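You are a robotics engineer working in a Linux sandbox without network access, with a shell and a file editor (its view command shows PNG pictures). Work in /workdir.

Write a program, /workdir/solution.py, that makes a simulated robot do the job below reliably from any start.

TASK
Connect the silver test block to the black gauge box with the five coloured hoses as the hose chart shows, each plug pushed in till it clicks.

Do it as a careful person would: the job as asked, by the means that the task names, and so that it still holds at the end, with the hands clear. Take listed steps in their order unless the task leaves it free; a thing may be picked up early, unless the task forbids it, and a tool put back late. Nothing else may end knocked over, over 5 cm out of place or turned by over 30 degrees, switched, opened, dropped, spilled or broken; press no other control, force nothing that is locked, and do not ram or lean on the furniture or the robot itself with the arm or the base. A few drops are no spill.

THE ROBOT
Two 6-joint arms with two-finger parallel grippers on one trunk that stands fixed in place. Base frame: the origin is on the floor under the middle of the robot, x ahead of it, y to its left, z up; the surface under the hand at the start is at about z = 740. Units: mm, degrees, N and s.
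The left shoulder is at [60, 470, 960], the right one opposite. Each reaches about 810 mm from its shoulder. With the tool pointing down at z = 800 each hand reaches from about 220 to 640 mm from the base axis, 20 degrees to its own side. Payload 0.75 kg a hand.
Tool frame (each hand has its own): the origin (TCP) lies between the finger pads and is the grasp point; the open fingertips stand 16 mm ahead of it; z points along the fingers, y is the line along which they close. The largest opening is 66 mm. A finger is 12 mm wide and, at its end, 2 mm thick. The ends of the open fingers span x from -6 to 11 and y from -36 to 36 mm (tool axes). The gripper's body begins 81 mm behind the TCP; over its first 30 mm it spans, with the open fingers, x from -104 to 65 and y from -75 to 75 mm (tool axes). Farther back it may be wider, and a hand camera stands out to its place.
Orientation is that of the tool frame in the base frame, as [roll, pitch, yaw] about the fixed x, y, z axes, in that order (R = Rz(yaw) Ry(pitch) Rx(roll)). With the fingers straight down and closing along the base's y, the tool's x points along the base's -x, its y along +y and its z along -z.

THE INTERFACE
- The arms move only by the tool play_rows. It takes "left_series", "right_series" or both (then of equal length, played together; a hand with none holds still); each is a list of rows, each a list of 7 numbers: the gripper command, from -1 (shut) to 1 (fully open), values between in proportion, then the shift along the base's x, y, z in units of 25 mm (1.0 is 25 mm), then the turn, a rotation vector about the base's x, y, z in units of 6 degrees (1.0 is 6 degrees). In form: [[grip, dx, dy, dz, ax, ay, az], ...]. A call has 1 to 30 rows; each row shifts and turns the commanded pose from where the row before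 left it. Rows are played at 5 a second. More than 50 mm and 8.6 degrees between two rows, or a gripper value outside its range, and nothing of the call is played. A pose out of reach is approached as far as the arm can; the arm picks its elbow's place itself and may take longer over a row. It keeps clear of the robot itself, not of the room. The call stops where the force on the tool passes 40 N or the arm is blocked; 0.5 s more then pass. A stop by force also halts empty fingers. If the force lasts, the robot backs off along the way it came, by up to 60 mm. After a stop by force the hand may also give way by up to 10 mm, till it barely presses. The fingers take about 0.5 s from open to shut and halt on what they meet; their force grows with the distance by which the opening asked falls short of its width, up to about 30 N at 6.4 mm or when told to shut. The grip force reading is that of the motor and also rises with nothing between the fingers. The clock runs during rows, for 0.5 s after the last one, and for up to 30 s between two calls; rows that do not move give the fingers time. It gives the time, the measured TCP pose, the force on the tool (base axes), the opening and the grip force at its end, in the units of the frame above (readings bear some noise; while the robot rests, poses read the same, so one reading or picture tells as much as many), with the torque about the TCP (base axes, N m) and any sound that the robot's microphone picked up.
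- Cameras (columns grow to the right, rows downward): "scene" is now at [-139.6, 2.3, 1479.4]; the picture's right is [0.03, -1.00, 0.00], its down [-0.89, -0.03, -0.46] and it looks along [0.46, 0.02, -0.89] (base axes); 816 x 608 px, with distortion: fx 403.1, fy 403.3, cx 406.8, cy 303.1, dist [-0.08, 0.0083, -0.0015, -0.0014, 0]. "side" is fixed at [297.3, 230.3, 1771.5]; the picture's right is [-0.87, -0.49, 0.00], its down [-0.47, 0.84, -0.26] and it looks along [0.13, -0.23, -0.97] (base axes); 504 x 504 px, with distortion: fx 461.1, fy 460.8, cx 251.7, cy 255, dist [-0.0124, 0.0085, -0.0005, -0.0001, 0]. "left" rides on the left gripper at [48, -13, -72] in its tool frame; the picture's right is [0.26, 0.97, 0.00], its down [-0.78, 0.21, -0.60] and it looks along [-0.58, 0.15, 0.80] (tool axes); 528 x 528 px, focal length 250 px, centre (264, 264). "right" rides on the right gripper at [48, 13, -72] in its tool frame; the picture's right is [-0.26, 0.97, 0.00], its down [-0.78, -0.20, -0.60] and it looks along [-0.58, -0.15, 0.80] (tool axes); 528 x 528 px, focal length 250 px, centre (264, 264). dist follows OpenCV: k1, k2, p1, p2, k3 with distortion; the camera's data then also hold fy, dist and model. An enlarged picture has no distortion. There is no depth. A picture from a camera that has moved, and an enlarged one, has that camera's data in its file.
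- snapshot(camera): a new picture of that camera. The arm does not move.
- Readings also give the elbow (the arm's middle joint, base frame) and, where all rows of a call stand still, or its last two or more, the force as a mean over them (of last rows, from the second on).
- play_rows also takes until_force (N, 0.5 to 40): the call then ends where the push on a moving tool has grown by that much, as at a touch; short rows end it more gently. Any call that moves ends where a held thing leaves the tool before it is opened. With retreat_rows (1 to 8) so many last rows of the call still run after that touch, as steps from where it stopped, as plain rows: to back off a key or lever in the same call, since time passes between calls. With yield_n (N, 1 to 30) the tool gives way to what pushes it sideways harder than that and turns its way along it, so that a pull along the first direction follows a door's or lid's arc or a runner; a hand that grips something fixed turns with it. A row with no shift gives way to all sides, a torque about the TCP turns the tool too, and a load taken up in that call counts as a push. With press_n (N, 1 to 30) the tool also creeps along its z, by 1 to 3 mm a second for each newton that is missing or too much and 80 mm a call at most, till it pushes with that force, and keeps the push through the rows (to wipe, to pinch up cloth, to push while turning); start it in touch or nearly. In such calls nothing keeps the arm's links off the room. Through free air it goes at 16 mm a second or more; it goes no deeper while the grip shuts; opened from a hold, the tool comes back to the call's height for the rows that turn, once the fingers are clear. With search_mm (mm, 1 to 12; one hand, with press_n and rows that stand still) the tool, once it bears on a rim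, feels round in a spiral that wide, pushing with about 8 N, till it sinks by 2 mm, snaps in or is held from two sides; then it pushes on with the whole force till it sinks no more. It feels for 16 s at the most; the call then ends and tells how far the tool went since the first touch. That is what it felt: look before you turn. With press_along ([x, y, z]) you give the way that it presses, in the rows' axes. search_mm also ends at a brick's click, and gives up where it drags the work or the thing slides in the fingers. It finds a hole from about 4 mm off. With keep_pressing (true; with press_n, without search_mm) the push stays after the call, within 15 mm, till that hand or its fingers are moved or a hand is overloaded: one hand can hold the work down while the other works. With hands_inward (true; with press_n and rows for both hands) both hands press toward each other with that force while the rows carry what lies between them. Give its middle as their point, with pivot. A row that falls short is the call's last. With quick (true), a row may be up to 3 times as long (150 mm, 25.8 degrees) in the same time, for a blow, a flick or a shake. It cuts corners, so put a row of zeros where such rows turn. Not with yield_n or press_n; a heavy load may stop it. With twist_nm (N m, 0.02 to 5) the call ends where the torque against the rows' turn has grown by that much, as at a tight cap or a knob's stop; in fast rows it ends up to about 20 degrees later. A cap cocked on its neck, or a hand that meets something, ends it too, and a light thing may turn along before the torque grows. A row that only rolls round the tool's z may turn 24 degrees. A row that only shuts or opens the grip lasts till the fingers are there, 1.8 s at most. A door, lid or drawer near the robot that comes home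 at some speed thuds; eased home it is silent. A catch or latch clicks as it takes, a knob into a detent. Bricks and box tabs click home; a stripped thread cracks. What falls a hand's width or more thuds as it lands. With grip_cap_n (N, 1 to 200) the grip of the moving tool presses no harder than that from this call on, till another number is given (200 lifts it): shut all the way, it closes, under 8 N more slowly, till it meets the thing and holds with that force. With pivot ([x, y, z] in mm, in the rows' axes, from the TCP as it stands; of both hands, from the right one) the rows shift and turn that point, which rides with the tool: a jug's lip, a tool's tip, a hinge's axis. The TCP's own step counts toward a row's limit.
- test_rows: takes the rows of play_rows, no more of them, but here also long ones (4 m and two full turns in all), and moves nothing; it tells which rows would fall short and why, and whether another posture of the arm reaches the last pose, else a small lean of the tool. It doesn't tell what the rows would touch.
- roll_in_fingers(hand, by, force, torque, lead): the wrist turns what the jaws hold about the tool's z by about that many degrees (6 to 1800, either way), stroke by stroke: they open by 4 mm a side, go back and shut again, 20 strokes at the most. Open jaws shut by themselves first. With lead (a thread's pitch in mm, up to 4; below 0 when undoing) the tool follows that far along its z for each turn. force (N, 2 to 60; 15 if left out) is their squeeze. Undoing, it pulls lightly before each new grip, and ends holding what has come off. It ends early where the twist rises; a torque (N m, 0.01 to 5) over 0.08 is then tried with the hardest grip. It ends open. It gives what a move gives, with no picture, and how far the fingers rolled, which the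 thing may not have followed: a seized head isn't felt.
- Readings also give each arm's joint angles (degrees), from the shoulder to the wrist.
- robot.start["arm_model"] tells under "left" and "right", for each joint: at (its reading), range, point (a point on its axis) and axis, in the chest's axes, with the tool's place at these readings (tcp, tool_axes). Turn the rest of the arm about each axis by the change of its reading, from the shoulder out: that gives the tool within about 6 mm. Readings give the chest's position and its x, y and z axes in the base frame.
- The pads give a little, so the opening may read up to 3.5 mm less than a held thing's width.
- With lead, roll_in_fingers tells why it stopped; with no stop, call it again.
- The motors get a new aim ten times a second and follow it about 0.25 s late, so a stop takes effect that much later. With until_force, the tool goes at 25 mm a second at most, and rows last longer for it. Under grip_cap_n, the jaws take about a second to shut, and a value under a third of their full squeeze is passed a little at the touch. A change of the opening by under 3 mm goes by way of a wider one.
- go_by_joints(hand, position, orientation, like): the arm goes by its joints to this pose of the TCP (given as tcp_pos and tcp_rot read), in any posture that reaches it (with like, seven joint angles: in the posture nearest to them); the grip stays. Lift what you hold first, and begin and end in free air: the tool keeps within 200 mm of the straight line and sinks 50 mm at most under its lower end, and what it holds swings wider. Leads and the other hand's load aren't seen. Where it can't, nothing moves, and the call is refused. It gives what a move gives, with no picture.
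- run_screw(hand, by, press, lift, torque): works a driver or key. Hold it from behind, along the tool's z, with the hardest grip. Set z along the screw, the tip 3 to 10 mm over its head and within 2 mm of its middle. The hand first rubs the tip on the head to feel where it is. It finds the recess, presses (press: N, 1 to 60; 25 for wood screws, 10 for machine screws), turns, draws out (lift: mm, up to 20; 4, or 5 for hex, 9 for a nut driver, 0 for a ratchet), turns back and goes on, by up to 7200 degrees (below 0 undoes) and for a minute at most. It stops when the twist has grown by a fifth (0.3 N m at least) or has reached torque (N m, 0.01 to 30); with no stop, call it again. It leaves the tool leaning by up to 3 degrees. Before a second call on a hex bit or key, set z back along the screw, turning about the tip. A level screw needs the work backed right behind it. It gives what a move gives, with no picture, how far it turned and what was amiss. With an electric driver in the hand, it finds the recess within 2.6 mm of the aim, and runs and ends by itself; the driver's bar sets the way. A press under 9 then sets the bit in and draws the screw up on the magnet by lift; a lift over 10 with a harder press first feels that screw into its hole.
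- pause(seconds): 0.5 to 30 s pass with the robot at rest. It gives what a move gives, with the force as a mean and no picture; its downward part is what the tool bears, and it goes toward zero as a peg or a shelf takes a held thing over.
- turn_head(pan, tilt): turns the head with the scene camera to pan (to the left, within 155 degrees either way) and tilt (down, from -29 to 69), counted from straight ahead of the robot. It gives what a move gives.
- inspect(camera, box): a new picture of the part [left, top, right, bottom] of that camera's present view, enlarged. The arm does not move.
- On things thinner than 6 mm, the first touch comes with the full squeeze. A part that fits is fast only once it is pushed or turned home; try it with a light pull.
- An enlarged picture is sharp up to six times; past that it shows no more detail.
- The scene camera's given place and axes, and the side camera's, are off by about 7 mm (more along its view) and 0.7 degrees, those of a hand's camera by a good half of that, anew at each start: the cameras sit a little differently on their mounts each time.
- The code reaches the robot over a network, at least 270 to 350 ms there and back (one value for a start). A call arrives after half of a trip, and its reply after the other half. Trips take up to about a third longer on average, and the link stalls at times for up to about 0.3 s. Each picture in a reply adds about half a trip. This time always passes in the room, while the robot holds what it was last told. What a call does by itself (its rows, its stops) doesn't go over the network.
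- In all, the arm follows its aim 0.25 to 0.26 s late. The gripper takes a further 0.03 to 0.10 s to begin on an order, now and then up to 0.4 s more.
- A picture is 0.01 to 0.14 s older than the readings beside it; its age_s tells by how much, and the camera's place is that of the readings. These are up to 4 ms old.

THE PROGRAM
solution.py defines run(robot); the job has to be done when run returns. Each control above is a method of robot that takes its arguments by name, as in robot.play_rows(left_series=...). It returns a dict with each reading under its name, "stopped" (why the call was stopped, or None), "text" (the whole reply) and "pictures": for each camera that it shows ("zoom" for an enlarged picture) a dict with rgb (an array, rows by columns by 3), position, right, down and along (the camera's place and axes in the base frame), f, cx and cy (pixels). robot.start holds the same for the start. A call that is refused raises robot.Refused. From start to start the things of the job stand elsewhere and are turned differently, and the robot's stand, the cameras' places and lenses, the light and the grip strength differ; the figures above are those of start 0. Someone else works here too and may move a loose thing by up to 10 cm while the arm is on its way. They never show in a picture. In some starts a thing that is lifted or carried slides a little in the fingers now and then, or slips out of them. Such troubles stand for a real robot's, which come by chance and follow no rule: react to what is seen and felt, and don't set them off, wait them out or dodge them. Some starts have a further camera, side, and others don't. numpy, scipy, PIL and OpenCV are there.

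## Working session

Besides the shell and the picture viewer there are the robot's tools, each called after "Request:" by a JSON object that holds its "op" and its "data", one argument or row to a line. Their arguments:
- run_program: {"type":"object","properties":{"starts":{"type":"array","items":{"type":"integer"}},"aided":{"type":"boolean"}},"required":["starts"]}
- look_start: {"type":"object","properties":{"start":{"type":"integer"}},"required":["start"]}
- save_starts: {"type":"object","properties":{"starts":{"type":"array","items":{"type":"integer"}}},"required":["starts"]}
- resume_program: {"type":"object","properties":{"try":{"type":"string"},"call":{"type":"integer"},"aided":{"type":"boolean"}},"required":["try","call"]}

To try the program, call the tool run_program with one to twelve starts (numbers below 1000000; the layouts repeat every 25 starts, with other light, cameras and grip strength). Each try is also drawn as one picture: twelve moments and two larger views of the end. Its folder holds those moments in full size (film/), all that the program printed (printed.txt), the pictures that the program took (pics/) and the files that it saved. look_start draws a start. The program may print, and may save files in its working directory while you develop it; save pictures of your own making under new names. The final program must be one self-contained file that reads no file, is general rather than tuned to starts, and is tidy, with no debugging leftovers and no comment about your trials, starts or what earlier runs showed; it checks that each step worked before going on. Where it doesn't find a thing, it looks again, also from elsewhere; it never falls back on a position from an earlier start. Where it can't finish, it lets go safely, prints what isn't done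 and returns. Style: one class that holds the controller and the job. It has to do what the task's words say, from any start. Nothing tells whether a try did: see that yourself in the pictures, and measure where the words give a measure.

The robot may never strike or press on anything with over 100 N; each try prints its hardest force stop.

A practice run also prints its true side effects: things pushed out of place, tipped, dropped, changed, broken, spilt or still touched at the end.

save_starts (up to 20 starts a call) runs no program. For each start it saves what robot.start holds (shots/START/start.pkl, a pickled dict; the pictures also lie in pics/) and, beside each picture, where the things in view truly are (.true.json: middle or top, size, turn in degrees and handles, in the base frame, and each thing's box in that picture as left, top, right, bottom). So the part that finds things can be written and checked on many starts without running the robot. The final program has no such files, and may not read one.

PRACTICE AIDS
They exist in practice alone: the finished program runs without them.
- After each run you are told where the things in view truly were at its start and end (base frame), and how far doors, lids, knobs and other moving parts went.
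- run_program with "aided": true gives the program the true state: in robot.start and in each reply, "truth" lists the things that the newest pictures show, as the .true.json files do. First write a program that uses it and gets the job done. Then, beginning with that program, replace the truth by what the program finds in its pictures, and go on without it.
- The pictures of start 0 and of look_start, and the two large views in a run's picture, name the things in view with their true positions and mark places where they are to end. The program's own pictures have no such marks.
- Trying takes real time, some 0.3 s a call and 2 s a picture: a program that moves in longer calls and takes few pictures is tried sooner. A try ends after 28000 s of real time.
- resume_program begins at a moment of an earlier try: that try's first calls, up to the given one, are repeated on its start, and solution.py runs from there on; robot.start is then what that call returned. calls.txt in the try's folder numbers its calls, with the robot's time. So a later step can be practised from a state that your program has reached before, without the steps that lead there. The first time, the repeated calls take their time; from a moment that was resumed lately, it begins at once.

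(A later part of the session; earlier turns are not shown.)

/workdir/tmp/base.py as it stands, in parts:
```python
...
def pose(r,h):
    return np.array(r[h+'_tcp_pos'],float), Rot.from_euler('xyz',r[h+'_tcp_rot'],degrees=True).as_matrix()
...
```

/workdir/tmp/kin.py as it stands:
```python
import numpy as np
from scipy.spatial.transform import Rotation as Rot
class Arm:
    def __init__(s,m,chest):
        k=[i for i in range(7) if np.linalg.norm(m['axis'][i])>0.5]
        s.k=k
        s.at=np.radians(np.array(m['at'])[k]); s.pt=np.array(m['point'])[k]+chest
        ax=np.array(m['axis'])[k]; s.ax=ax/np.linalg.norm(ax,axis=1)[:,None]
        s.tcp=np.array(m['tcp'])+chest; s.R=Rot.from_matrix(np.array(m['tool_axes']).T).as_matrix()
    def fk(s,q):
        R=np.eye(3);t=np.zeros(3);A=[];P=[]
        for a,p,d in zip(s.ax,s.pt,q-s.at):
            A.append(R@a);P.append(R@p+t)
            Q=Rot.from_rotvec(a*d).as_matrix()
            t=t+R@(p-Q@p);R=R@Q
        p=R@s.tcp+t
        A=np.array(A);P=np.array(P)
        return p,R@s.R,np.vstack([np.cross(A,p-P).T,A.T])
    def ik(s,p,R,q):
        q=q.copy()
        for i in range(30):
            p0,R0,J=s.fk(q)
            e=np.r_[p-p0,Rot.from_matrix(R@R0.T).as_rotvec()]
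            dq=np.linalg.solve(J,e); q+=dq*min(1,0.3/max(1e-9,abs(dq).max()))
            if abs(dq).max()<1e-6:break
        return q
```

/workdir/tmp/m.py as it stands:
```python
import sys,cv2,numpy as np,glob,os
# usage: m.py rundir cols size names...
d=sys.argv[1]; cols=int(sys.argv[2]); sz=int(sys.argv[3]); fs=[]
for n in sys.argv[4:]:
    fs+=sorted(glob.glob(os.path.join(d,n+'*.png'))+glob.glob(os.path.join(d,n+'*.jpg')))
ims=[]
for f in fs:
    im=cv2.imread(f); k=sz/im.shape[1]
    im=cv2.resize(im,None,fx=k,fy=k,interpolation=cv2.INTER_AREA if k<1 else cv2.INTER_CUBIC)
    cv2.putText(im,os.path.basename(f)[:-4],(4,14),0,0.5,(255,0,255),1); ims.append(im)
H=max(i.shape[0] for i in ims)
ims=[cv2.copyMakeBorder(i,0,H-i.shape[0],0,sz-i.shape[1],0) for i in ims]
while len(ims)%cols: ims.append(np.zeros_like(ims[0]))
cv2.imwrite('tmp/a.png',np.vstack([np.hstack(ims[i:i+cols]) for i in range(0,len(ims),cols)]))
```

View /workdir/tmp/a.png

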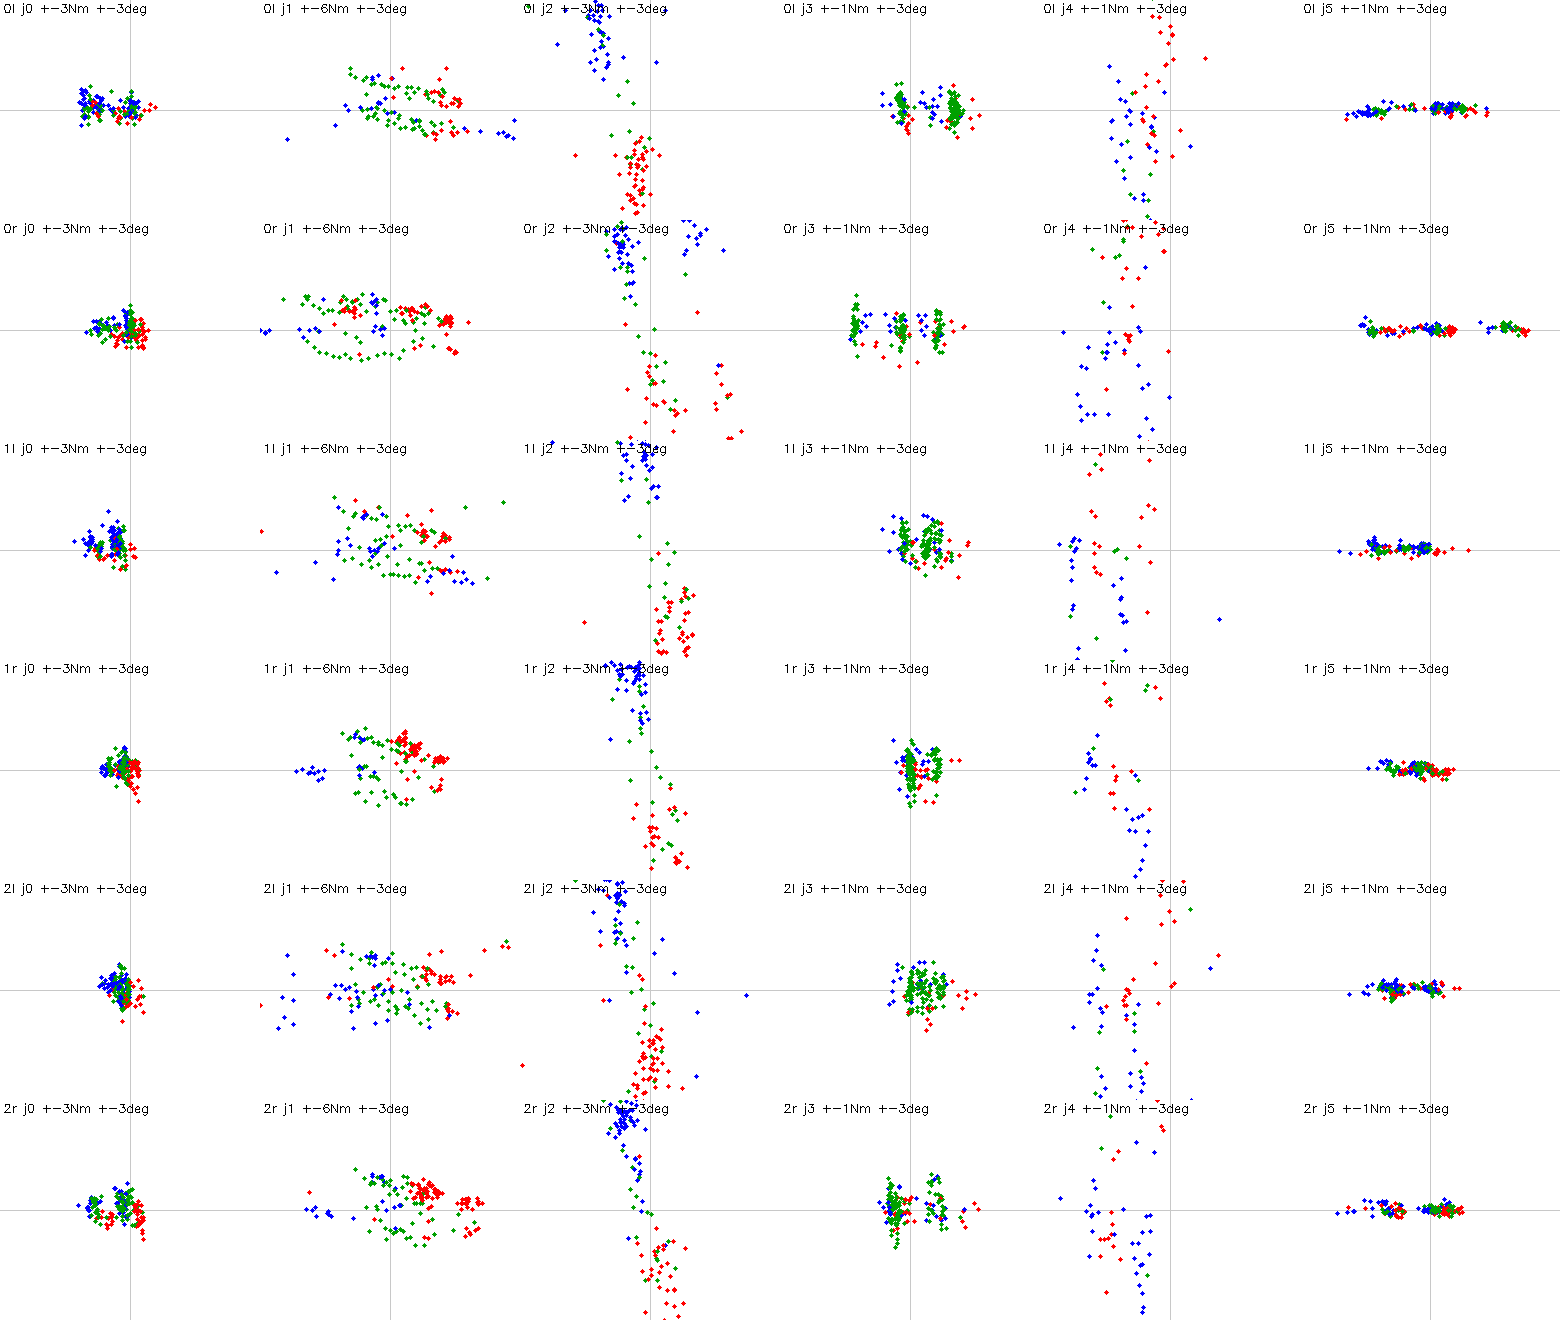

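```bash
cd /workdir; cat > tmp/an3.py <<'E'
import sys; sys.path.insert(0,'tmp')
from kin import *; from base import *
import pickle
np.set_printoptions(precision=2,suppress=True,linewidth=200,floatmode='fixed',sign=' ')
s=int(sys.argv[1]);h=sys.argv[2]
st=pickle.load(open(f'shots/{s}/start.pkl','rb'))
log=pickle.load(open(f'runs/005_start{s}/log.pkl','rb'))
A=Arm(st['arm_model'][h],np.array([0,0,960.]))
qp=None
for tag,cmd,r in log[int(sys.argv[3]):int(sys.argv[4])]:
    qr=np.radians(np.array(r[h+'_joint angles'])[A.k]); p,R=pose(r,h)
    qm=A.ik(p,R,qr); qc=A.ik(*cmd[h],qr)
    J=A.fk(qm)[2].copy(); J[:3]/=1000
    if qp is not None: print(tag[:5].ljust(5),'dq',np.degrees(qm-qp)[:3],'err',np.degrees(qc-qm)[:3],'tF',(J[:3].T@r[h+'_ft_force'])[:3],'rot',Rot.from_matrix(cmd[h][1]@R.T).as_rotvec(degrees=True))
    qp=qm
E
python3 tmp/an3.py 0 right 28 100
```

```text
step2 dq [-0.02  0.02 -0.32] err [-0.01  0.03 -1.81] tF [ 0.16  1.33  2.83] rot [ 0.28 -0.49 -0.09]
step2 dq [-0.01 -0.09 -0.31] err [ 0.00 -0.05 -1.79] tF [-0.06  2.32  3.02] rot [ 0.38 -0.60 -0.09]
step2 dq [ 0.00  0.06 -0.37] err [-0.00 -0.28 -1.71] tF [ 0.08  1.92  2.54] rot [ 0.57 -0.70 -0.09]
step2 dq [-0.02 -0.03 -0.55] err [ 0.01 -0.42 -1.46] tF [-0.48  2.10  2.78] rot [ 0.57 -0.80 -0.09]
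step2 dq [-0.01 -0.00 -0.19] err [ 0.03 -0.58 -1.58] tF [ 0.11  1.89  2.50] rot [ 0.76 -0.91 -0.08]
step2 dq [ 0.03 -0.00 -0.10] err [ 0.00 -0.42 -1.18] tF [ 0.20  1.39  2.12] rot [ 0.67 -0.81 -0.08]
step2 dq [-0.02 -0.05  0.01] err [ 0.03 -0.20 -0.89] tF [ 0.09 -0.65 -1.31] rot [ 0.28 -0.39 -0.09]
step2 dq [-0.01  0.06 -0.03] err [ 0.03 -0.09 -0.56] tF [ 0.14 -1.94 -2.51] rot [-0.01 -0.18 -0.10]
step2 dq [ 0.01 -0.01  0.41] err [ 0.02  0.08 -0.69] tF [ 0.13 -1.91 -2.36] rot [-0.10  0.02 -0.10]
step2 dq [ 0.00 -0.02  0.54] err [ 0.02  0.28 -0.95] tF [ 0.04 -1.79 -2.52] rot [-0.20  0.03 -0.10]
step2 dq [ 0.00  0.03  0.00] err [ 0.01  0.43 -0.68] tF [ 0.10 -1.64 -1.20] rot [-0.29  0.13 -0.10]
step2 dq [ 0.01  0.01  0.48] err [ 0.01  0.61 -0.90] tF [ 0.38 -1.64 -1.81] rot [-0.39  0.24 -0.11]
step2 dq [ 0.00  0.02  0.07] err [ 0.01  0.78 -0.71] tF [ 0.14 -1.93 -1.73] rot [-0.49  0.34 -0.11]
step1 dq [ 0.10  0.12  0.32] err [ 0.15  1.09 -1.81] tF [-0.44  0.65  2.69] rot [-0.29  0.13 -0.10]
step1 dq [ 0.21  0.48 -0.54] err [ 0.19  1.05 -2.06] tF [-0.18  1.08  3.64] rot [-0.30  0.03 -0.10]
step1 dq [ 0.17  0.39 -0.92] err [ 0.26  1.11 -1.95] tF [-0.52  1.55  4.06] rot [-0.29  0.13 -0.10]
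step1 dq [ 0.22  0.40 -0.70] err [ 0.28  1.16 -2.06] tF [-0.58  1.33  4.19] rot [-0.29  0.13 -0.10]
step1 dq [ 0.26  0.46 -0.72] err [ 0.25  1.15 -2.18] tF [-0.17  1.34  4.00] rot [-0.29  0.13 -0.20]
step1 dq [ 0.31  0.56 -0.86] err [ 0.17  1.06 -2.16] tF [-0.15  1.32  3.75] rot [-0.30  0.03 -0.10]
step1 dq [ 0.14  0.57 -1.19] err [ 0.26  0.96 -1.84] tF [-0.04  1.50  4.03] rot [-0.30  0.03 -0.10]
step1 dq [ 0.22  0.40 -0.63] err [ 0.27  1.04 -2.09] tF [ 0.18  1.42  3.88] rot [-0.30  0.03 -0.10]
pause dq [ 0.10  0.11 -0.23] err [ 0.18  0.93 -1.85] tF [-0.04  0.67  2.60] rot [-0.29  0.13 -0.10]
big   dq [ -7.60 -33.38  65.62] err [-1.54 -0.32  0.77] tF [-0.12  0.01 -2.61] rot [ 2.00 -0.69 -0.79]
pause dq [-0.10 -0.14  0.17] err [-1.44 -0.19  0.60] tF [-0.02 -0.21 -2.72] rot [ 2.00 -0.69 -0.29]
pause dq [-0.01 -0.04  0.06] err [-1.43 -0.15  0.54] tF [-0.13  0.01 -2.30] rot [ 2.00 -0.69 -0.29]
rand  dq [ 4.07 -0.48  2.81] err [-0.71 -0.22  0.65] tF [-0.16 -0.48 -2.57] rot [ 1.93 -0.36 -0.08]
rand  dq [-3.67  0.00  3.62] err [-0.96  0.56  0.34] tF [ 0.30 -0.85 -2.34] rot [ 1.55 -0.02 -0.19]
rand  dq [ 1.47 -0.02 -2.30] err [-0.50  0.75 -0.86] tF [-0.11  1.19  2.02] rot [ 1.30  0.05  0.06]
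rand  dq [-5.22 -2.84 -0.08] err [-1.10 -0.29  0.09] tF [ 0.10  1.20  0.23] rot [ 2.08 -0.65 -0.43]
rand  dq [  4.32   3.73 -11.18] err [-0.75  1.40 -1.11] tF [-0.21  0.65  3.15] rot [ 0.89  0.57  0.22]
rand  dq [-2.11 -6.90  9.80] err [-1.01 -0.02  0.03] tF [-0.07 -0.10 -2.48] rot [ 1.78 -0.36 -0.18]
rand  dq [ 4.09  4.84 -5.97] err [-0.79  1.16 -0.68] tF [-0.35  0.47  2.22] rot [ 0.88  0.65 -0.03]
rand  dq [-5.30 -5.47  6.77] err [-0.95 -0.30  0.53] tF [ 0.33 -0.28 -2.76] rot [ 1.74 -0.45 -0.27]
rand  dq [ 6.94  1.52 -2.02] err [-0.54  1.42 -0.52] tF [-0.06  0.87  2.92] rot [ 0.88  0.52  0.12]
rand  dq [-10.09   0.66   5.67] err [-1.18  1.61 -0.04] tF [ 0.08 -1.61 -1.78] rot [ 0.91  1.27 -0.15]
rand  dq [ 6.34  0.41 -1.10] err [-0.60  1.39 -0.51] tF [-0.24  0.83  1.95] rot [ 0.78  0.70 -0.03]
rand  dq [-0.08  3.21 -2.58] err [-1.04  1.91 -0.92] tF [ 0.30  0.26  2.46] rot [ 1.53  0.45 -0.07]
rand  dq [-7.52 -0.60 -4.65] err [-1.22 -0.40 -0.44] tF [ 0.21  1.86  1.61] rot [ 1.78 -0.99 -0.40]
rand  dq [ 7.83 -0.11  6.91] err [-0.81  0.80 -0.14] tF [ 0.09 -0.71 -2.24] rot [ 1.32  0.18  0.39]
step0 dq [ 0.00 -0.02  0.12] err [-1.19  1.16 -0.76] tF [ 0.22  0.79  1.96] rot [ 1.32  0.18  0.29]
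step0 dq [-0.18  0.04 -0.48] err [-1.38  1.47 -0.78] tF [ 0.09  0.62  2.41] rot [ 1.10  0.47  0.29]
step0 dq [-0.44  0.44 -0.60] err [-1.30  1.37 -0.69] tF [ 0.07  0.67  2.71] rot [ 1.10  0.47  0.29]
step0 dq [-0.26  0.24 -0.38] err [-1.40  1.47 -0.82] tF [ 0.29  0.41  2.78] rot [ 1.10  0.47  0.29]
step0 dq [-0.42  0.35 -0.54] err [-1.33  1.46 -0.80] tF [ 0.12  0.65  2.58] rot [ 1.10  0.57  0.29]
step0 dq [-0.44  0.31 -0.51] err [-1.24  1.50 -0.80] tF [ 0.10  0.65  2.68] rot [ 1.10  0.57  0.29]
step0 dq [-0.33  0.35 -0.60] err [-1.25  1.50 -0.73] tF [ 0.28  0.62  2.86] rot [ 1.10  0.57  0.29]
step0 dq [-0.28  0.39 -0.60] err [-1.30  1.46 -0.66] tF [ 0.29  0.83  3.03] rot [ 1.10  0.57  0.29]
step2 dq [-0.12  0.00 -0.07] err [-1.19  0.95 -0.72] tF [ 0.31  1.20  2.85] rot [ 1.32  0.18  0.29]
step2 dq [-0.12  0.01 -0.27] err [-1.06  0.45 -0.59] tF [ 0.22  1.42  2.21] rot [ 1.65 -0.20  0.19]
step2 dq [ 0.04  0.00 -0.12] err [-1.11 -0.04 -0.62] tF [ 0.07  1.94  2.07] rot [ 1.86 -0.39  0.19]
step2 dq [-0.04 -0.24 -0.19] err [-1.06 -0.29 -0.57] tF [ 0.04  1.98  1.64] rot [ 1.97 -0.68  0.29]
step2 dq [-0.04 -0.51 -0.09] err [-1.03 -0.26 -0.64] tF [-0.04  2.01  1.54] rot [ 1.97 -0.68  0.29]
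step2 dq [-0.01 -0.48 -0.27] err [-1.01 -0.25 -0.53] tF [ 0.07  1.68  1.23] rot [ 1.97 -0.68  0.29]
step2 dq [ 0.09 -0.37 -0.20] err [-1.10 -0.35 -0.50] tF [-0.34  1.80  1.62] rot [ 2.07 -0.67  0.19]
step2 dq [ 0.01 -0.48 -0.05] err [-1.12 -0.34 -0.62] tF [ 0.01  2.32  1.96] rot [ 2.07 -0.68  0.29]
step2 dq [-0.01 -0.05 -0.10] err [-1.11  0.17 -0.35] tF [ 0.03  0.43 -0.40] rot [ 1.97 -0.58  0.29]
step2 dq [ 0.05 -0.01  0.05] err [-1.16  0.65 -0.23] tF [-0.41 -0.24 -0.89] rot [ 1.53 -0.01  0.19]
step2 dq [ 0.08  0.04 -0.04] err [-1.24  1.08 -0.03] tF [ 0.15 -1.24 -1.74] rot [ 1.20  0.47  0.19]
step2 dq [-0.07  0.14  0.22] err [-1.17  1.42 -0.10] tF [ 0.06 -1.30 -1.30] rot [ 0.99  0.76  0.19]
step2 dq [-0.01  0.43  0.20] err [-1.15  1.47 -0.15] tF [ 0.08 -1.33 -1.45] rot [ 0.88  0.86  0.20]
step2 dq [ 0.10  0.36  0.08] err [-1.26  1.61 -0.09] tF [-0.18 -1.60 -1.87] rot [ 0.88  0.86  0.20]
step2 dq [-0.01  0.51  0.14] err [-1.25  1.59 -0.09] tF [ 0.17 -1.50 -1.58] rot [ 0.88  0.86  0.20]
step2 dq [-0.04  0.65  0.12] err [-1.21  1.44 -0.08] tF [-0.08 -1.35 -0.94] rot [ 0.89  0.76  0.20]
step1 dq [ 0.11  0.31 -0.03] err [-0.84  1.36 -0.41] tF [-0.01 -0.48  0.59] rot [ 1.10  0.57  0.19]
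step1 dq [ 0.49  0.13 -0.05] err [-0.85  1.47 -0.73] tF [-0.39  0.98  3.21] rot [ 1.10  0.47  0.19]
step1 dq [ 0.37  0.35 -0.37] err [-0.74  1.37 -0.73] tF [-0.19  0.96  3.20] rot [ 1.10  0.47  0.19]
step1 dq [ 0.42  0.29 -0.20] err [-0.70  1.32 -0.90] tF [-0.28  0.77  2.96] rot [ 1.10  0.47  0.19]
step1 dq [ 0.56  0.31 -0.50] err [-0.80  1.26 -0.79] tF [-0.44  0.67  2.58] rot [ 1.10  0.47  0.19]
step1 dq [ 0.50  0.17 -0.43] err [-0.84  1.34 -0.75] tF [-0.49  0.65  2.75] rot [ 1.10  0.47  0.19]
step1 dq [ 0.56  0.30 -0.43] err [-0.95  1.29 -0.71] tF [-0.15  0.48  2.66] rot [ 1.20  0.47  0.19]
step1 dq [ 0.37  0.22 -0.37] err [-0.87  1.32 -0.74] tF [-0.19  0.87  3.22] rot [ 1.10  0.47  0.29]
```

```bash
cd /workdir; cat tmp/kin.py > tmp/base2.py; cat >> tmp/base2.py <<'E'
import pickle
np.set_printoptions(precision=2,suppress=True,linewidth=200)
def pose(r,h):
    return np.array(r[h+'_tcp_pos'],float), Rot.from_euler('xyz',r[h+'_tcp_rot'],degrees=True).as_matrix()
def down(yaw,pitch=0):
    return (Rot.from_euler('z',yaw,degrees=True)*Rot.from_euler('y',pitch,degrees=True)).as_matrix()@np.diag([-1.,1,-1])
HALF=np.radians([0.12,0.85,0.42,0.03,0.03,0.03])
H=('left','right')
class X:
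    def __init__(s,robot):
        s.robot=robot; s.r=robot.start; s.grip={h:(1 if s.r[h+'_finger_gap']>40 else -1) for h in H}
        s.arm={h:Arm(s.r['arm_model'][h],np.array([0,0,960.])) for h in H}
        s.cmd={h:pose(s.r,h) for h in H}
        s.mid={h:np.zeros(6) for h in H}
        s.f=open('dbg.txt','w'); s.log=[]
    def P(s,*a): print(*a,file=s.f,flush=True)
    def q(s,h):
        return s.arm[h].ik(*pose(s.r,h),np.radians(np.array(s.r[h+'_joint angles'])[s.arm[h].k]))
    def show(s,tag,hs=H):
        r=s.r
        s.P(tag,r['t'],r['stopped'],[l for l in r['text'].split('\n') if not l.startswith(('left','right','chest','head','t:'))])
        for h in hs:
            s.P('   ',h,'meas',r[h+'_tcp_pos'],r[h+'_tcp_rot'],'F',r[h+'_ft_force'],r[h+'_finger_gap'],r[h+'_grip_force'])
        s.log.append((tag,dict(s.cmd),{k:v for k,v in r.items() if k!='pictures'}))
    def pic(s,cam,box=None):
        r=s.robot.inspect(camera=cam,box=box) if box else s.robot.snapshot(camera=cam)
        p=list(r['pictures'].values())[0]
        s.log.append(('pic',cam,p,{k:v for k,v in s.r.items() if k!='pictures'},r.get('truth')))
        return p
    def gripper(s,g,**kw):
        s.grip.update(g)
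        s.r=s.robot.play_rows(**{h+'_series':[[g[h],0,0,0,0,0,0]]*2 for h in g},**kw); s.show('grip',g)
    def go(s,tg,step=30,**kw):
        n=1;q0={};rows={};dirs={}
        for h,(p,R) in tg.items():
            p0,R0=pose(s.r,h)
            n=max(n,int(np.ceil(np.linalg.norm(np.array(p)-p0)/step)),int(np.ceil(np.degrees(Rot.from_matrix(R@R0.T).magnitude())/6)))
        for h,(p,R) in tg.items():
            A=s.arm[h];p0,R0=pose(s.r,h); q=q0[h]=s.q(h); p=np.array(p,float)
            z=np.clip(A.ik(*s.cmd[h],q)-q-s.mid[h],-HALF,HALF)
            rv=Rot.from_matrix(R@R0.T).as_rotvec()
            qs=[q]
            for i in range(1,n+1): qs.append(A.ik(p0+(p-p0)*i/n,Rot.from_rotvec(rv*i/n).as_matrix()@R0,qs[-1]))
            path=[]
            for i in range(n):
                d=qs[i+1]-qs[i]
                z=np.where(abs(d)*n>np.radians(0.05),HALF*np.sign(d),z)
                if i==0: path.append(qs[0]+s.mid[h]+z)
                path.append(qs[i+1]+s.mid[h]+z)
            dirs[h]=np.sign(z)
            rows[h+'_series']=[]
            for qq in path:
                pc,Rc,_=A.fk(qq)
                rows[h+'_series'].append([float(v) for v in (s.grip[h],*((pc-s.cmd[h][0])/25),*(Rot.from_matrix(Rc@s.cmd[h][1].T).as_rotvec(degrees=True)/6))])
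                s.cmd[h]=(pc,Rc)
            rows[h+'_series']+=[[s.grip[h],0,0,0,0,0,0]]
        s.r=s.robot.play_rows(**rows,**kw); s.show('go',tg)
        for h in tg:
            q=s.q(h); e=s.arm[h].ik(*s.cmd[h],q)-q
            moved=(abs(q-q0[h])>np.radians(0.12))
            s.mid[h]=np.where(moved,e-HALF*dirs[h],np.clip(s.mid[h],e-HALF,e+HALF))
            s.P('      err',h,np.array(tg[h][0])-pose(s.r,h)[0],'mid',np.degrees(s.mid[h]))
        return s.r
    def settle(s,tg,tol=1.0,tries=4,step=30):
        for i in range(tries):
            tg={h:t for h,t in tg.items() if i==0 or np.linalg.norm(np.array(t[0])-pose(s.r,h)[0])>tol}
            if not tg: break
            s.go(tg,step)
    def save(s): pickle.dump(s.log,open('log.pkl','wb'))
E
cat tmp/base2.py > solution.py; cat >> solution.py <<'E'
def run(robot):
    x=X(robot)
    x.go({'left':([330,420,980],down(45)),'right':([330,-420,980],down(-45))})
    robot.turn_head(pan=0,tilt=50)
    x.pic('scene');x.pic('scene',[280,230,416,332]);x.pic('scene',[400,230,536,332])
    x.pic('left');x.pic('right')
    x.grip={'left':0.1,'right':0.1}
    x.settle({'left':([458,235,820],down(90)),'right':([441,-313,820],down(-90))})
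    x.pic('left');x.pic('right')
    x.settle({'left':([458,235,780],down(90)),'right':([441,-313,780],down(-90))})
    x.pic('left');x.pic('right')
    x.pic('left',[164,120,364,320]);x.pic('right',[164,120,364,320])
    x.settle({'left':([458,235,760],down(90)),'right':([441,-313,760],down(-90))},step=10)
    x.pic('left');x.pic('right')
    x.gripper({'left':-1,'right':-1})
    x.pic('left');x.pic('right')
    x.go({'left':([458,235,800],down(90)),'right':([441,-313,800],down(-90))})
    x.pic('left',[164,170,364,370]);x.pic('right',[164,170,364,370])
    x.settle({'left':([450,125,800],down(7)),'right':([455,-254,800],down(8))})
    x.pic('left');x.pic('right');x.pic('scene')
    x.settle({'left':([490,123,782],down(7)),'right':([480,-250,782],down(8))})
    x.pic('left');x.pic('right')
    x.pic('left',[164,170,364,370]);x.pic('right',[164,170,364,370])
    x.pic('scene',[280,230,416,332]);x.pic('scene',[400,230,536,332])
    x.save()
E
```

```text
(no output)
```

Request:
{"op": "run_program", "data": {
  "starts": [0],
  "aided": true
}}

```text
start 0: the program ran to its end; ended at 57 s after 49 calls; force stops 0; side effects: th yellow hose a is still touched; th yellow hose b is still touched; picture: runs/006_start0/film.png
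truly, at the start (base frame, mm): blue test hose middle [419.0, 43.0, 743.0]; blue test plug middle [413.0, 317.0, 749.0], turned 9.0 degrees; blue test plug middle [413.0, -231.0, 749.0], turned 169.0 degrees; green test hose middle [271.0, -36.0, 743.0]; green test plug middle [274.0, 238.0, 749.0], turned 170.0 degrees; green test plug middle [268.0, -310.0, 749.0], turned 0.0 degrees; red test hose middle [396.0, -43.0, 743.0]; red test plug middle [402.0, 232.0, 749.0], turned 162.0 degrees; red test plug middle [397.0, -317.0, 749.0], turned 173.0 degrees; yellow test hose middle [449.0, -39.0, 743.0]; yellow test plug middle [458.0, 235.0, 749.0], turned -1.0 degrees; yellow test plug middle [441.0, -313.0, 749.0], turned 1.0 degrees; white test hose middle [328.0, 29.0, 743.0]; white test plug middle [327.0, 304.0, 749.0], turned 171.0 degrees; white test plug middle [329.0, -244.0, 749.0], turned 1.0 degrees; black gauge box middle [551.0, -132.0, 776.0], turned -82.0 degrees
truly, at the end (base frame, mm): blue test hose middle [412.0, 43.0, 743.0]; blue test plug middle [413.0, 317.0, 749.0], turned 179.0 degrees; blue test plug middle [413.0, -232.0, 749.0], turned 180.0 degrees; green test hose middle [271.0, -36.0, 743.0]; green test plug middle [274.0, 238.0, 749.0], turned 170.0 degrees; green test plug middle [268.0, -310.0, 749.0], turned 0.0 degrees; red test hose middle [361.0, -46.0, 743.0]; red test plug middle [403.0, 220.0, 749.0], turned 133.0 degrees; red test plug middle [398.0, -312.0, 749.0], turned -165.0 degrees; yellow test hose middle [379.0, -82.0, 756.0]; yellow test plug middle [487.0, 123.0, 775.0], turned -74.0 degrees; yellow test plug middle [478.0, -250.0, 770.0], turned 70.0 degrees; white test hose middle [327.0, 29.0, 743.0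]; white test plug middle [327.0, 304.0, 749.0], turned 1.0 degrees; white test plug middle [329.0, -245.0, 749.0], turned 1.0 degrees; silver test block middle [569.0, 182.0, 773.0], turned -83.0 degrees
```

```bash
cd /workdir; d=$(ls -d runs/* | tail -1); cat $d/dbg.txt | cut -c1-160; ls $d/pics/*.png | xargs -n1 basename | tr '\n' ' '
```

```text
go 3.2 None []
    left meas [328.2, 420.4, 984.6] [179.7, 0.0, -134.8] F [8.7, -2.7, 2.3] 66.0 0.1
    right meas [328.2, -422.1, 983.0] [-179.9, 0.1, 134.8] F [7.4, 1.2, 1.8] 66.0 0.1
      err left [ 1.8 -0.4 -4.6] mid [-0.11  0.44  0.5   0.18 -1.18 -0.36]
      err right [ 1.8  2.1 -3. ] mid [ 0.26  0.56  0.07  0.14 -0.65  0.02]
go 11.0 None []
    left meas [453.0, 235.7, 810.2] [180.0, 1.1, -90.4] F [-7.5, 4.7, 2.7] 36.0 0.1
    right meas [437.5, -311.6, 816.7] [-179.5, 1.2, 90.3] F [-5.3, -2.9, 2.2] 36.0 0.1
      err left [ 5.  -0.7  9.8] mid [-0.76 -0.17 -0.64  1.31 -0.01 -1.25]
      err right [ 3.5 -1.4  3.3] mid [-0.55  0.08  0.08  1.31 -1.12 -1.23]
go 12.4 None []
    left meas [458.7, 237.1, 815.0] [179.7, 0.1, -89.9] F [-0.4, -0.2, -5.2] 36.0 0.1
    right meas [442.3, -312.7, 817.3] [179.9, 0.2, 89.8] F [-0.2, 0.2, -4.5] 36.0 0.0
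      err left [-0.7 -2.1  5. ] mid [-0.47 -0.79 -0.64  1.24  0.3  -1.01]
      err right [-1.3 -0.3  2.7] mid [-0.63 -0.42  0.31  1.6  -0.83 -1.69]
go 13.9 None []
    left meas [459.1, 235.2, 823.2] [-179.8, 0.0, -89.9] F [4.4, -2.1, -4.2] 36.0 0.0
    right meas [439.3, -314.9, 819.5] [-179.9, -0.1, 89.9] F [8.0, 3.9, -4.3] 36.0 0.1
      err left [-1.1 -0.2 -3.2] mid [-0.42 -0.5  -0.44  1.36 -0.01 -1.13]
      err right [1.7 1.9 0.5] mid [-0.41 -0.17 -0.25  1.43 -0.57 -1.46]
go 15.4 None []
    left meas [456.5, 236.5, 821.3] [179.8, 0.2, -89.9] F [2.3, -0.6, 3.0] 36.0 0.1
    right meas [440.5, -313.2, 821.3] [179.9, -0.1, 90.2] F [-6.5, -2.0, 0.6] 36.0 0.1
      err left [ 1.5 -1.5 -1.3] mid [-0.39 -0.19 -0.71  1.44 -0.32 -1.24]
      err right [ 0.5  0.2 -1.3] mid [-0.38  0.13 -0.46  1.36 -0.54 -1.19]
go 18.1 None []
    left meas [457.4, 233.9, 781.1] [-180.0, 0.1, -90.0] F [1.8, -0.6, 3.6] 36.0 0.0
    right meas [438.8, -312.9, 781.1] [-179.8, 0.0, 90.3] F [1.4, 1.1, 2.6] 36.0 0.1
      err left [ 0.6  1.1 -1.1] mid [-0.58 -0.1  -0.63  1.55 -0.55 -1.5 ]
      err right [ 2.2 -0.1 -1.1] mid [-0.38  0.45 -0.79  1.25 -0.71 -0.91]
go 19.6 None []
    left meas [457.4, 235.7, 779.6] [179.9, 0.2, -89.9] F [-0.9, 0.1, 3.6] 36.0 0.1
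    right meas [442.6, -312.7, 778.8] [179.9, 0.0, 89.9] F [-7.6, -2.5, 1.6] 36.0 0.0
      err left [ 0.6 -0.7  0.4] mid [-0.59 -0.1  -0.7   1.7  -0.65 -1.71]
      err right [-1.6 -0.3  1.2] mid [-0.35  0.12 -0.48  1.3  -0.61 -1.02]
go 21.1 None []
    left meas [460.4, 234.7, 780.0] [-179.7, -0.3, -90.0] F [-5.4, 2.7, 2.9] 36.0 0.1
    right meas [440.8, -314.4, 777.1] [-179.8, 0.4, 89.3] F [7.6, 3.2, -5.6] 36.0 0.0
      err left [-2.4  0.3  0. ] mid [-0.43 -0.1  -0.47  1.57 -0.36 -1.46]
      err right [0.2 1.4 2.9] mid [-0.35 -0.33 -0.39  1.71 -0.59 -1.98]
go 22.7 None []
    left meas [456.0, 234.9, 777.2] [179.8, -0.1, -90.1] F [4.0, -1.4, -3.9] 36.0 0.0
    right meas [440.7, -312.3, 780.8] [-180.0, -0.2, 90.4] F [7.8, 4.2, -5.0] 36.0 0.0
      err left [2.  0.1 2.8] mid [-0.48 -0.24 -0.87  1.33  0.06 -1.27]
      err right [ 0.3 -0.7 -0.8] mid [-0.35 -0.18 -0.45  1.45 -0.59 -1.41]
go 26.9 None []
    left meas [460.4, 233.4, 764.6] [-179.5, -0.2, -89.8] F [-0.5, 0.0, 3.6] 36.0 0.1
    right meas [440.0, -313.3, 761.7] [179.7, -0.1, 89.9] F [1.3, 1.3, 3.1] 36.0 0.1
      err left [-2.4  1.6 -4.6] mid [-0.54  0.18 -0.56  1.44 -0.13 -1.6 ]
      err right [ 1.   0.3 -1.7] mid [-0.37  0.32 -1.    1.49 -0.23 -1.56]
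go 28.3 None []
    left meas [454.9, 237.3, 757.7] [179.6, 0.2, -89.9] F [1.9, -2.2, 3.5] 36.0 0.1
    right meas [443.8, -312.1, 759.8] [179.6, -0.1, 90.0] F [-7.8, -3.2, 2.7] 36.0 0.1
      err left [ 3.1 -2.3  2.3] mid [-0.54  0.21 -1.22  1.4   0.05 -1.61]
      err right [-2.8 -0.9  0.2] mid [-0.37  0.1  -0.61  1.52  0.01 -1.62]
go 29.8 None []
    left meas [459.8, 234.1, 759.1] [-180.0, 0.0, -90.2] F [-4.8, 2.6, 3.4] 36.0 0.0
    right meas [439.7, -314.2, 758.5] [-179.6, 0.2, 90.1] F [8.3, 3.4, -5.5] 36.0 0.1
      err left [-1.8  0.9  0.9] mid [-0.52 -0.19 -0.63  1.4  -0.14 -1.39]
      err right [1.3 1.2 1.5] mid [-0.37 -0.09 -0.64  1.57 -0.21 -1.49]
go 31.3 None []
    left meas [455.1, 236.5, 756.0] [179.3, 0.3, -90.2] F [10.2, -4.5, -5.2] 36.0 0.1
    right meas [439.7, -313.9, 759.2] [-179.6, 0.1, 90.0] F [6.1, 2.6, -6.3] 36.0 0.1
      err left [ 2.9 -1.5  4. ] mid [-0.5  -0.6  -0.81  1.27 -0.31 -1.09]
      err right [1.3 0.9 0.8] mid [-0.29 -0.19 -0.64  1.48 -0.49 -1.35]
grip 33.8 None []
    left meas [454.1, 237.1, 756.2] [179.5, 0.2, -90.2] F [7.2, -4.4, -0.1] 13.9 29.9
    right meas [439.6, -313.5, 759.7] [-179.6, 0.0, 89.9] F [4.0, 1.6, -0.5] 13.9 30.1
go 36.6 None []
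    left meas [459.7, 233.6, 799.8] [-179.8, -0.1, -90.1] F [-0.9, 0.1, -6.3] 13.9 30.0
    right meas [441.8, -309.2, 799.2] [179.8, 0.0, 89.9] F [0.5, -0.7, -6.2] 13.9 30.3
      err left [-1.7  1.4  0.2] mid [-0.5  -0.84 -0.41  1.29 -0.25 -1.05]
      err right [-0.8 -3.8  0.8] mid [-0.77 -0.51 -0.25  1.58 -0.37 -2.01]
go 42.4 None []
    left meas [451.9, 125.0, 804.7] [-178.3, 0.1, -172.7] F [-10.2, 8.7, 1.1] 13.9 30.1
    right meas [457.1, -255.8, 801.6] [178.0, 0.1, -172.0] F [-8.6, -4.5, 1.7] 13.9 30.0
      err left [-1.9  0.  -4.7] mid [ 0.04  0.22 -1.46  0.1   1.08 -0.26]
      err right [-2.1  1.8 -1.6] mid [ 0.38 -0.08 -0.7  -0.76  0.39  0.58]
go 43.9 None []
    left meas [449.5, 124.8, 799.4] [-179.9, -0.4, -173.3] F [-8.7, 8.6, 1.0] 13.9 29.8
    right meas [455.1, -252.5, 800.7] [179.9, 0.2, -171.7] F [-7.5, -4.6, 2.0] 13.9 29.9
      err left [0.5 0.2 0.6] mid [ 0.12  0.08 -1.32 -0.31  0.89  0.3 ]
      err right [-0.1 -1.5 -0.7] mid [ 0.23 -0.01 -0.67 -0.79  0.51  0.74]
go 45.4 None []
    right meas [455.2, -253.7, 800.6] [-179.7, 0.1, -172.0] F [-5.9, -3.6, 1.4] 13.9 30.2
      err right [-0.2 -0.3 -0.6] mid [ 0.06  0.01 -0.67 -0.4   0.36  0.34]
go 48.6 None []
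    left meas [488.6, 124.8, 779.2] [-179.9, -0.1, -172.6] F [-12.3, 9.8, 1.2] 13.9 29.8
    right meas [480.3, -253.0, 780.4] [-179.9, -0.1, -172.0] F [-4.6, -1.4, 1.0] 13.9 29.6
      err left [ 1.4 -1.8  2.8] mid [ 0.23  0.33 -2.39 -0.46  1.71  0.07]
      err right [-0.3  3.   1.6] mid [ 0.38 -0.07 -0.9  -0.32  0.54  0.61]
go 50.1 None []
    left meas [490.0, 122.8, 782.0] [180.0, 0.3, -173.0] F [-11.1, 7.9, 1.0] 13.9 29.8
    right meas [479.3, -249.6, 781.0] [179.8, -0.1, -171.9] F [0.2, -1.0, -3.5] 13.9 30.6
      err left [0.  0.2 0. ] mid [ 0.14  0.47 -2.67 -0.23  2.06 -0.11]
      err right [ 0.7 -0.4  1. ] mid [ 0.39 -0.13 -1.02 -0.6   0.69  0.89]
go 51.7 None []
    right meas [480.3, -248.9, 782.5] [179.9, 0.0, -172.0] F [-1.9, -1.4, -4.9] 13.9 29.9
      err right [-0.3 -1.1 -0.5] mid [ 0.39 -0.18 -0.81 -0.71  0.56  0.89]
go 53.1 None []
    right meas [478.3, -249.8, 780.4] [180.0, -0.2, -172.0] F [5.1, 3.3, -3.5] 13.9 29.7
      err right [ 1.7 -0.2  1.6] mid [ 0.3  -0.25 -1.06 -0.8   0.69  0.89]
000_left.png 000_right.png 000_scene.png 000_side.png 003_scene.png 004_zoom.png 005_zoom.png 006_left.png 007_right.png 013_left.png 014_right.png 021_left.png 022_right.png 023_zoom.png 024_zoom.png 030_left.png 031_right.png 034_left.png 035_right.png 037_zoom.png 038_zoom.png 043_left.png 044_right.png 045_scene.png 051_left.png 052_right.png 053_zoom.png 054_zoom.png 055_zoom.png 056_zoom.png 
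```

```bash
cd /workdir; python3 tmp/m.py runs/006_start0/pics 4 450 021 022 030 031 034 035 037 038 051 052 053 054; cp tmp/a.png tmp/b.png;  python3 tmp/m.py runs/006_start0/pics 2 700 055 056 045
```

```text
(no output)
```

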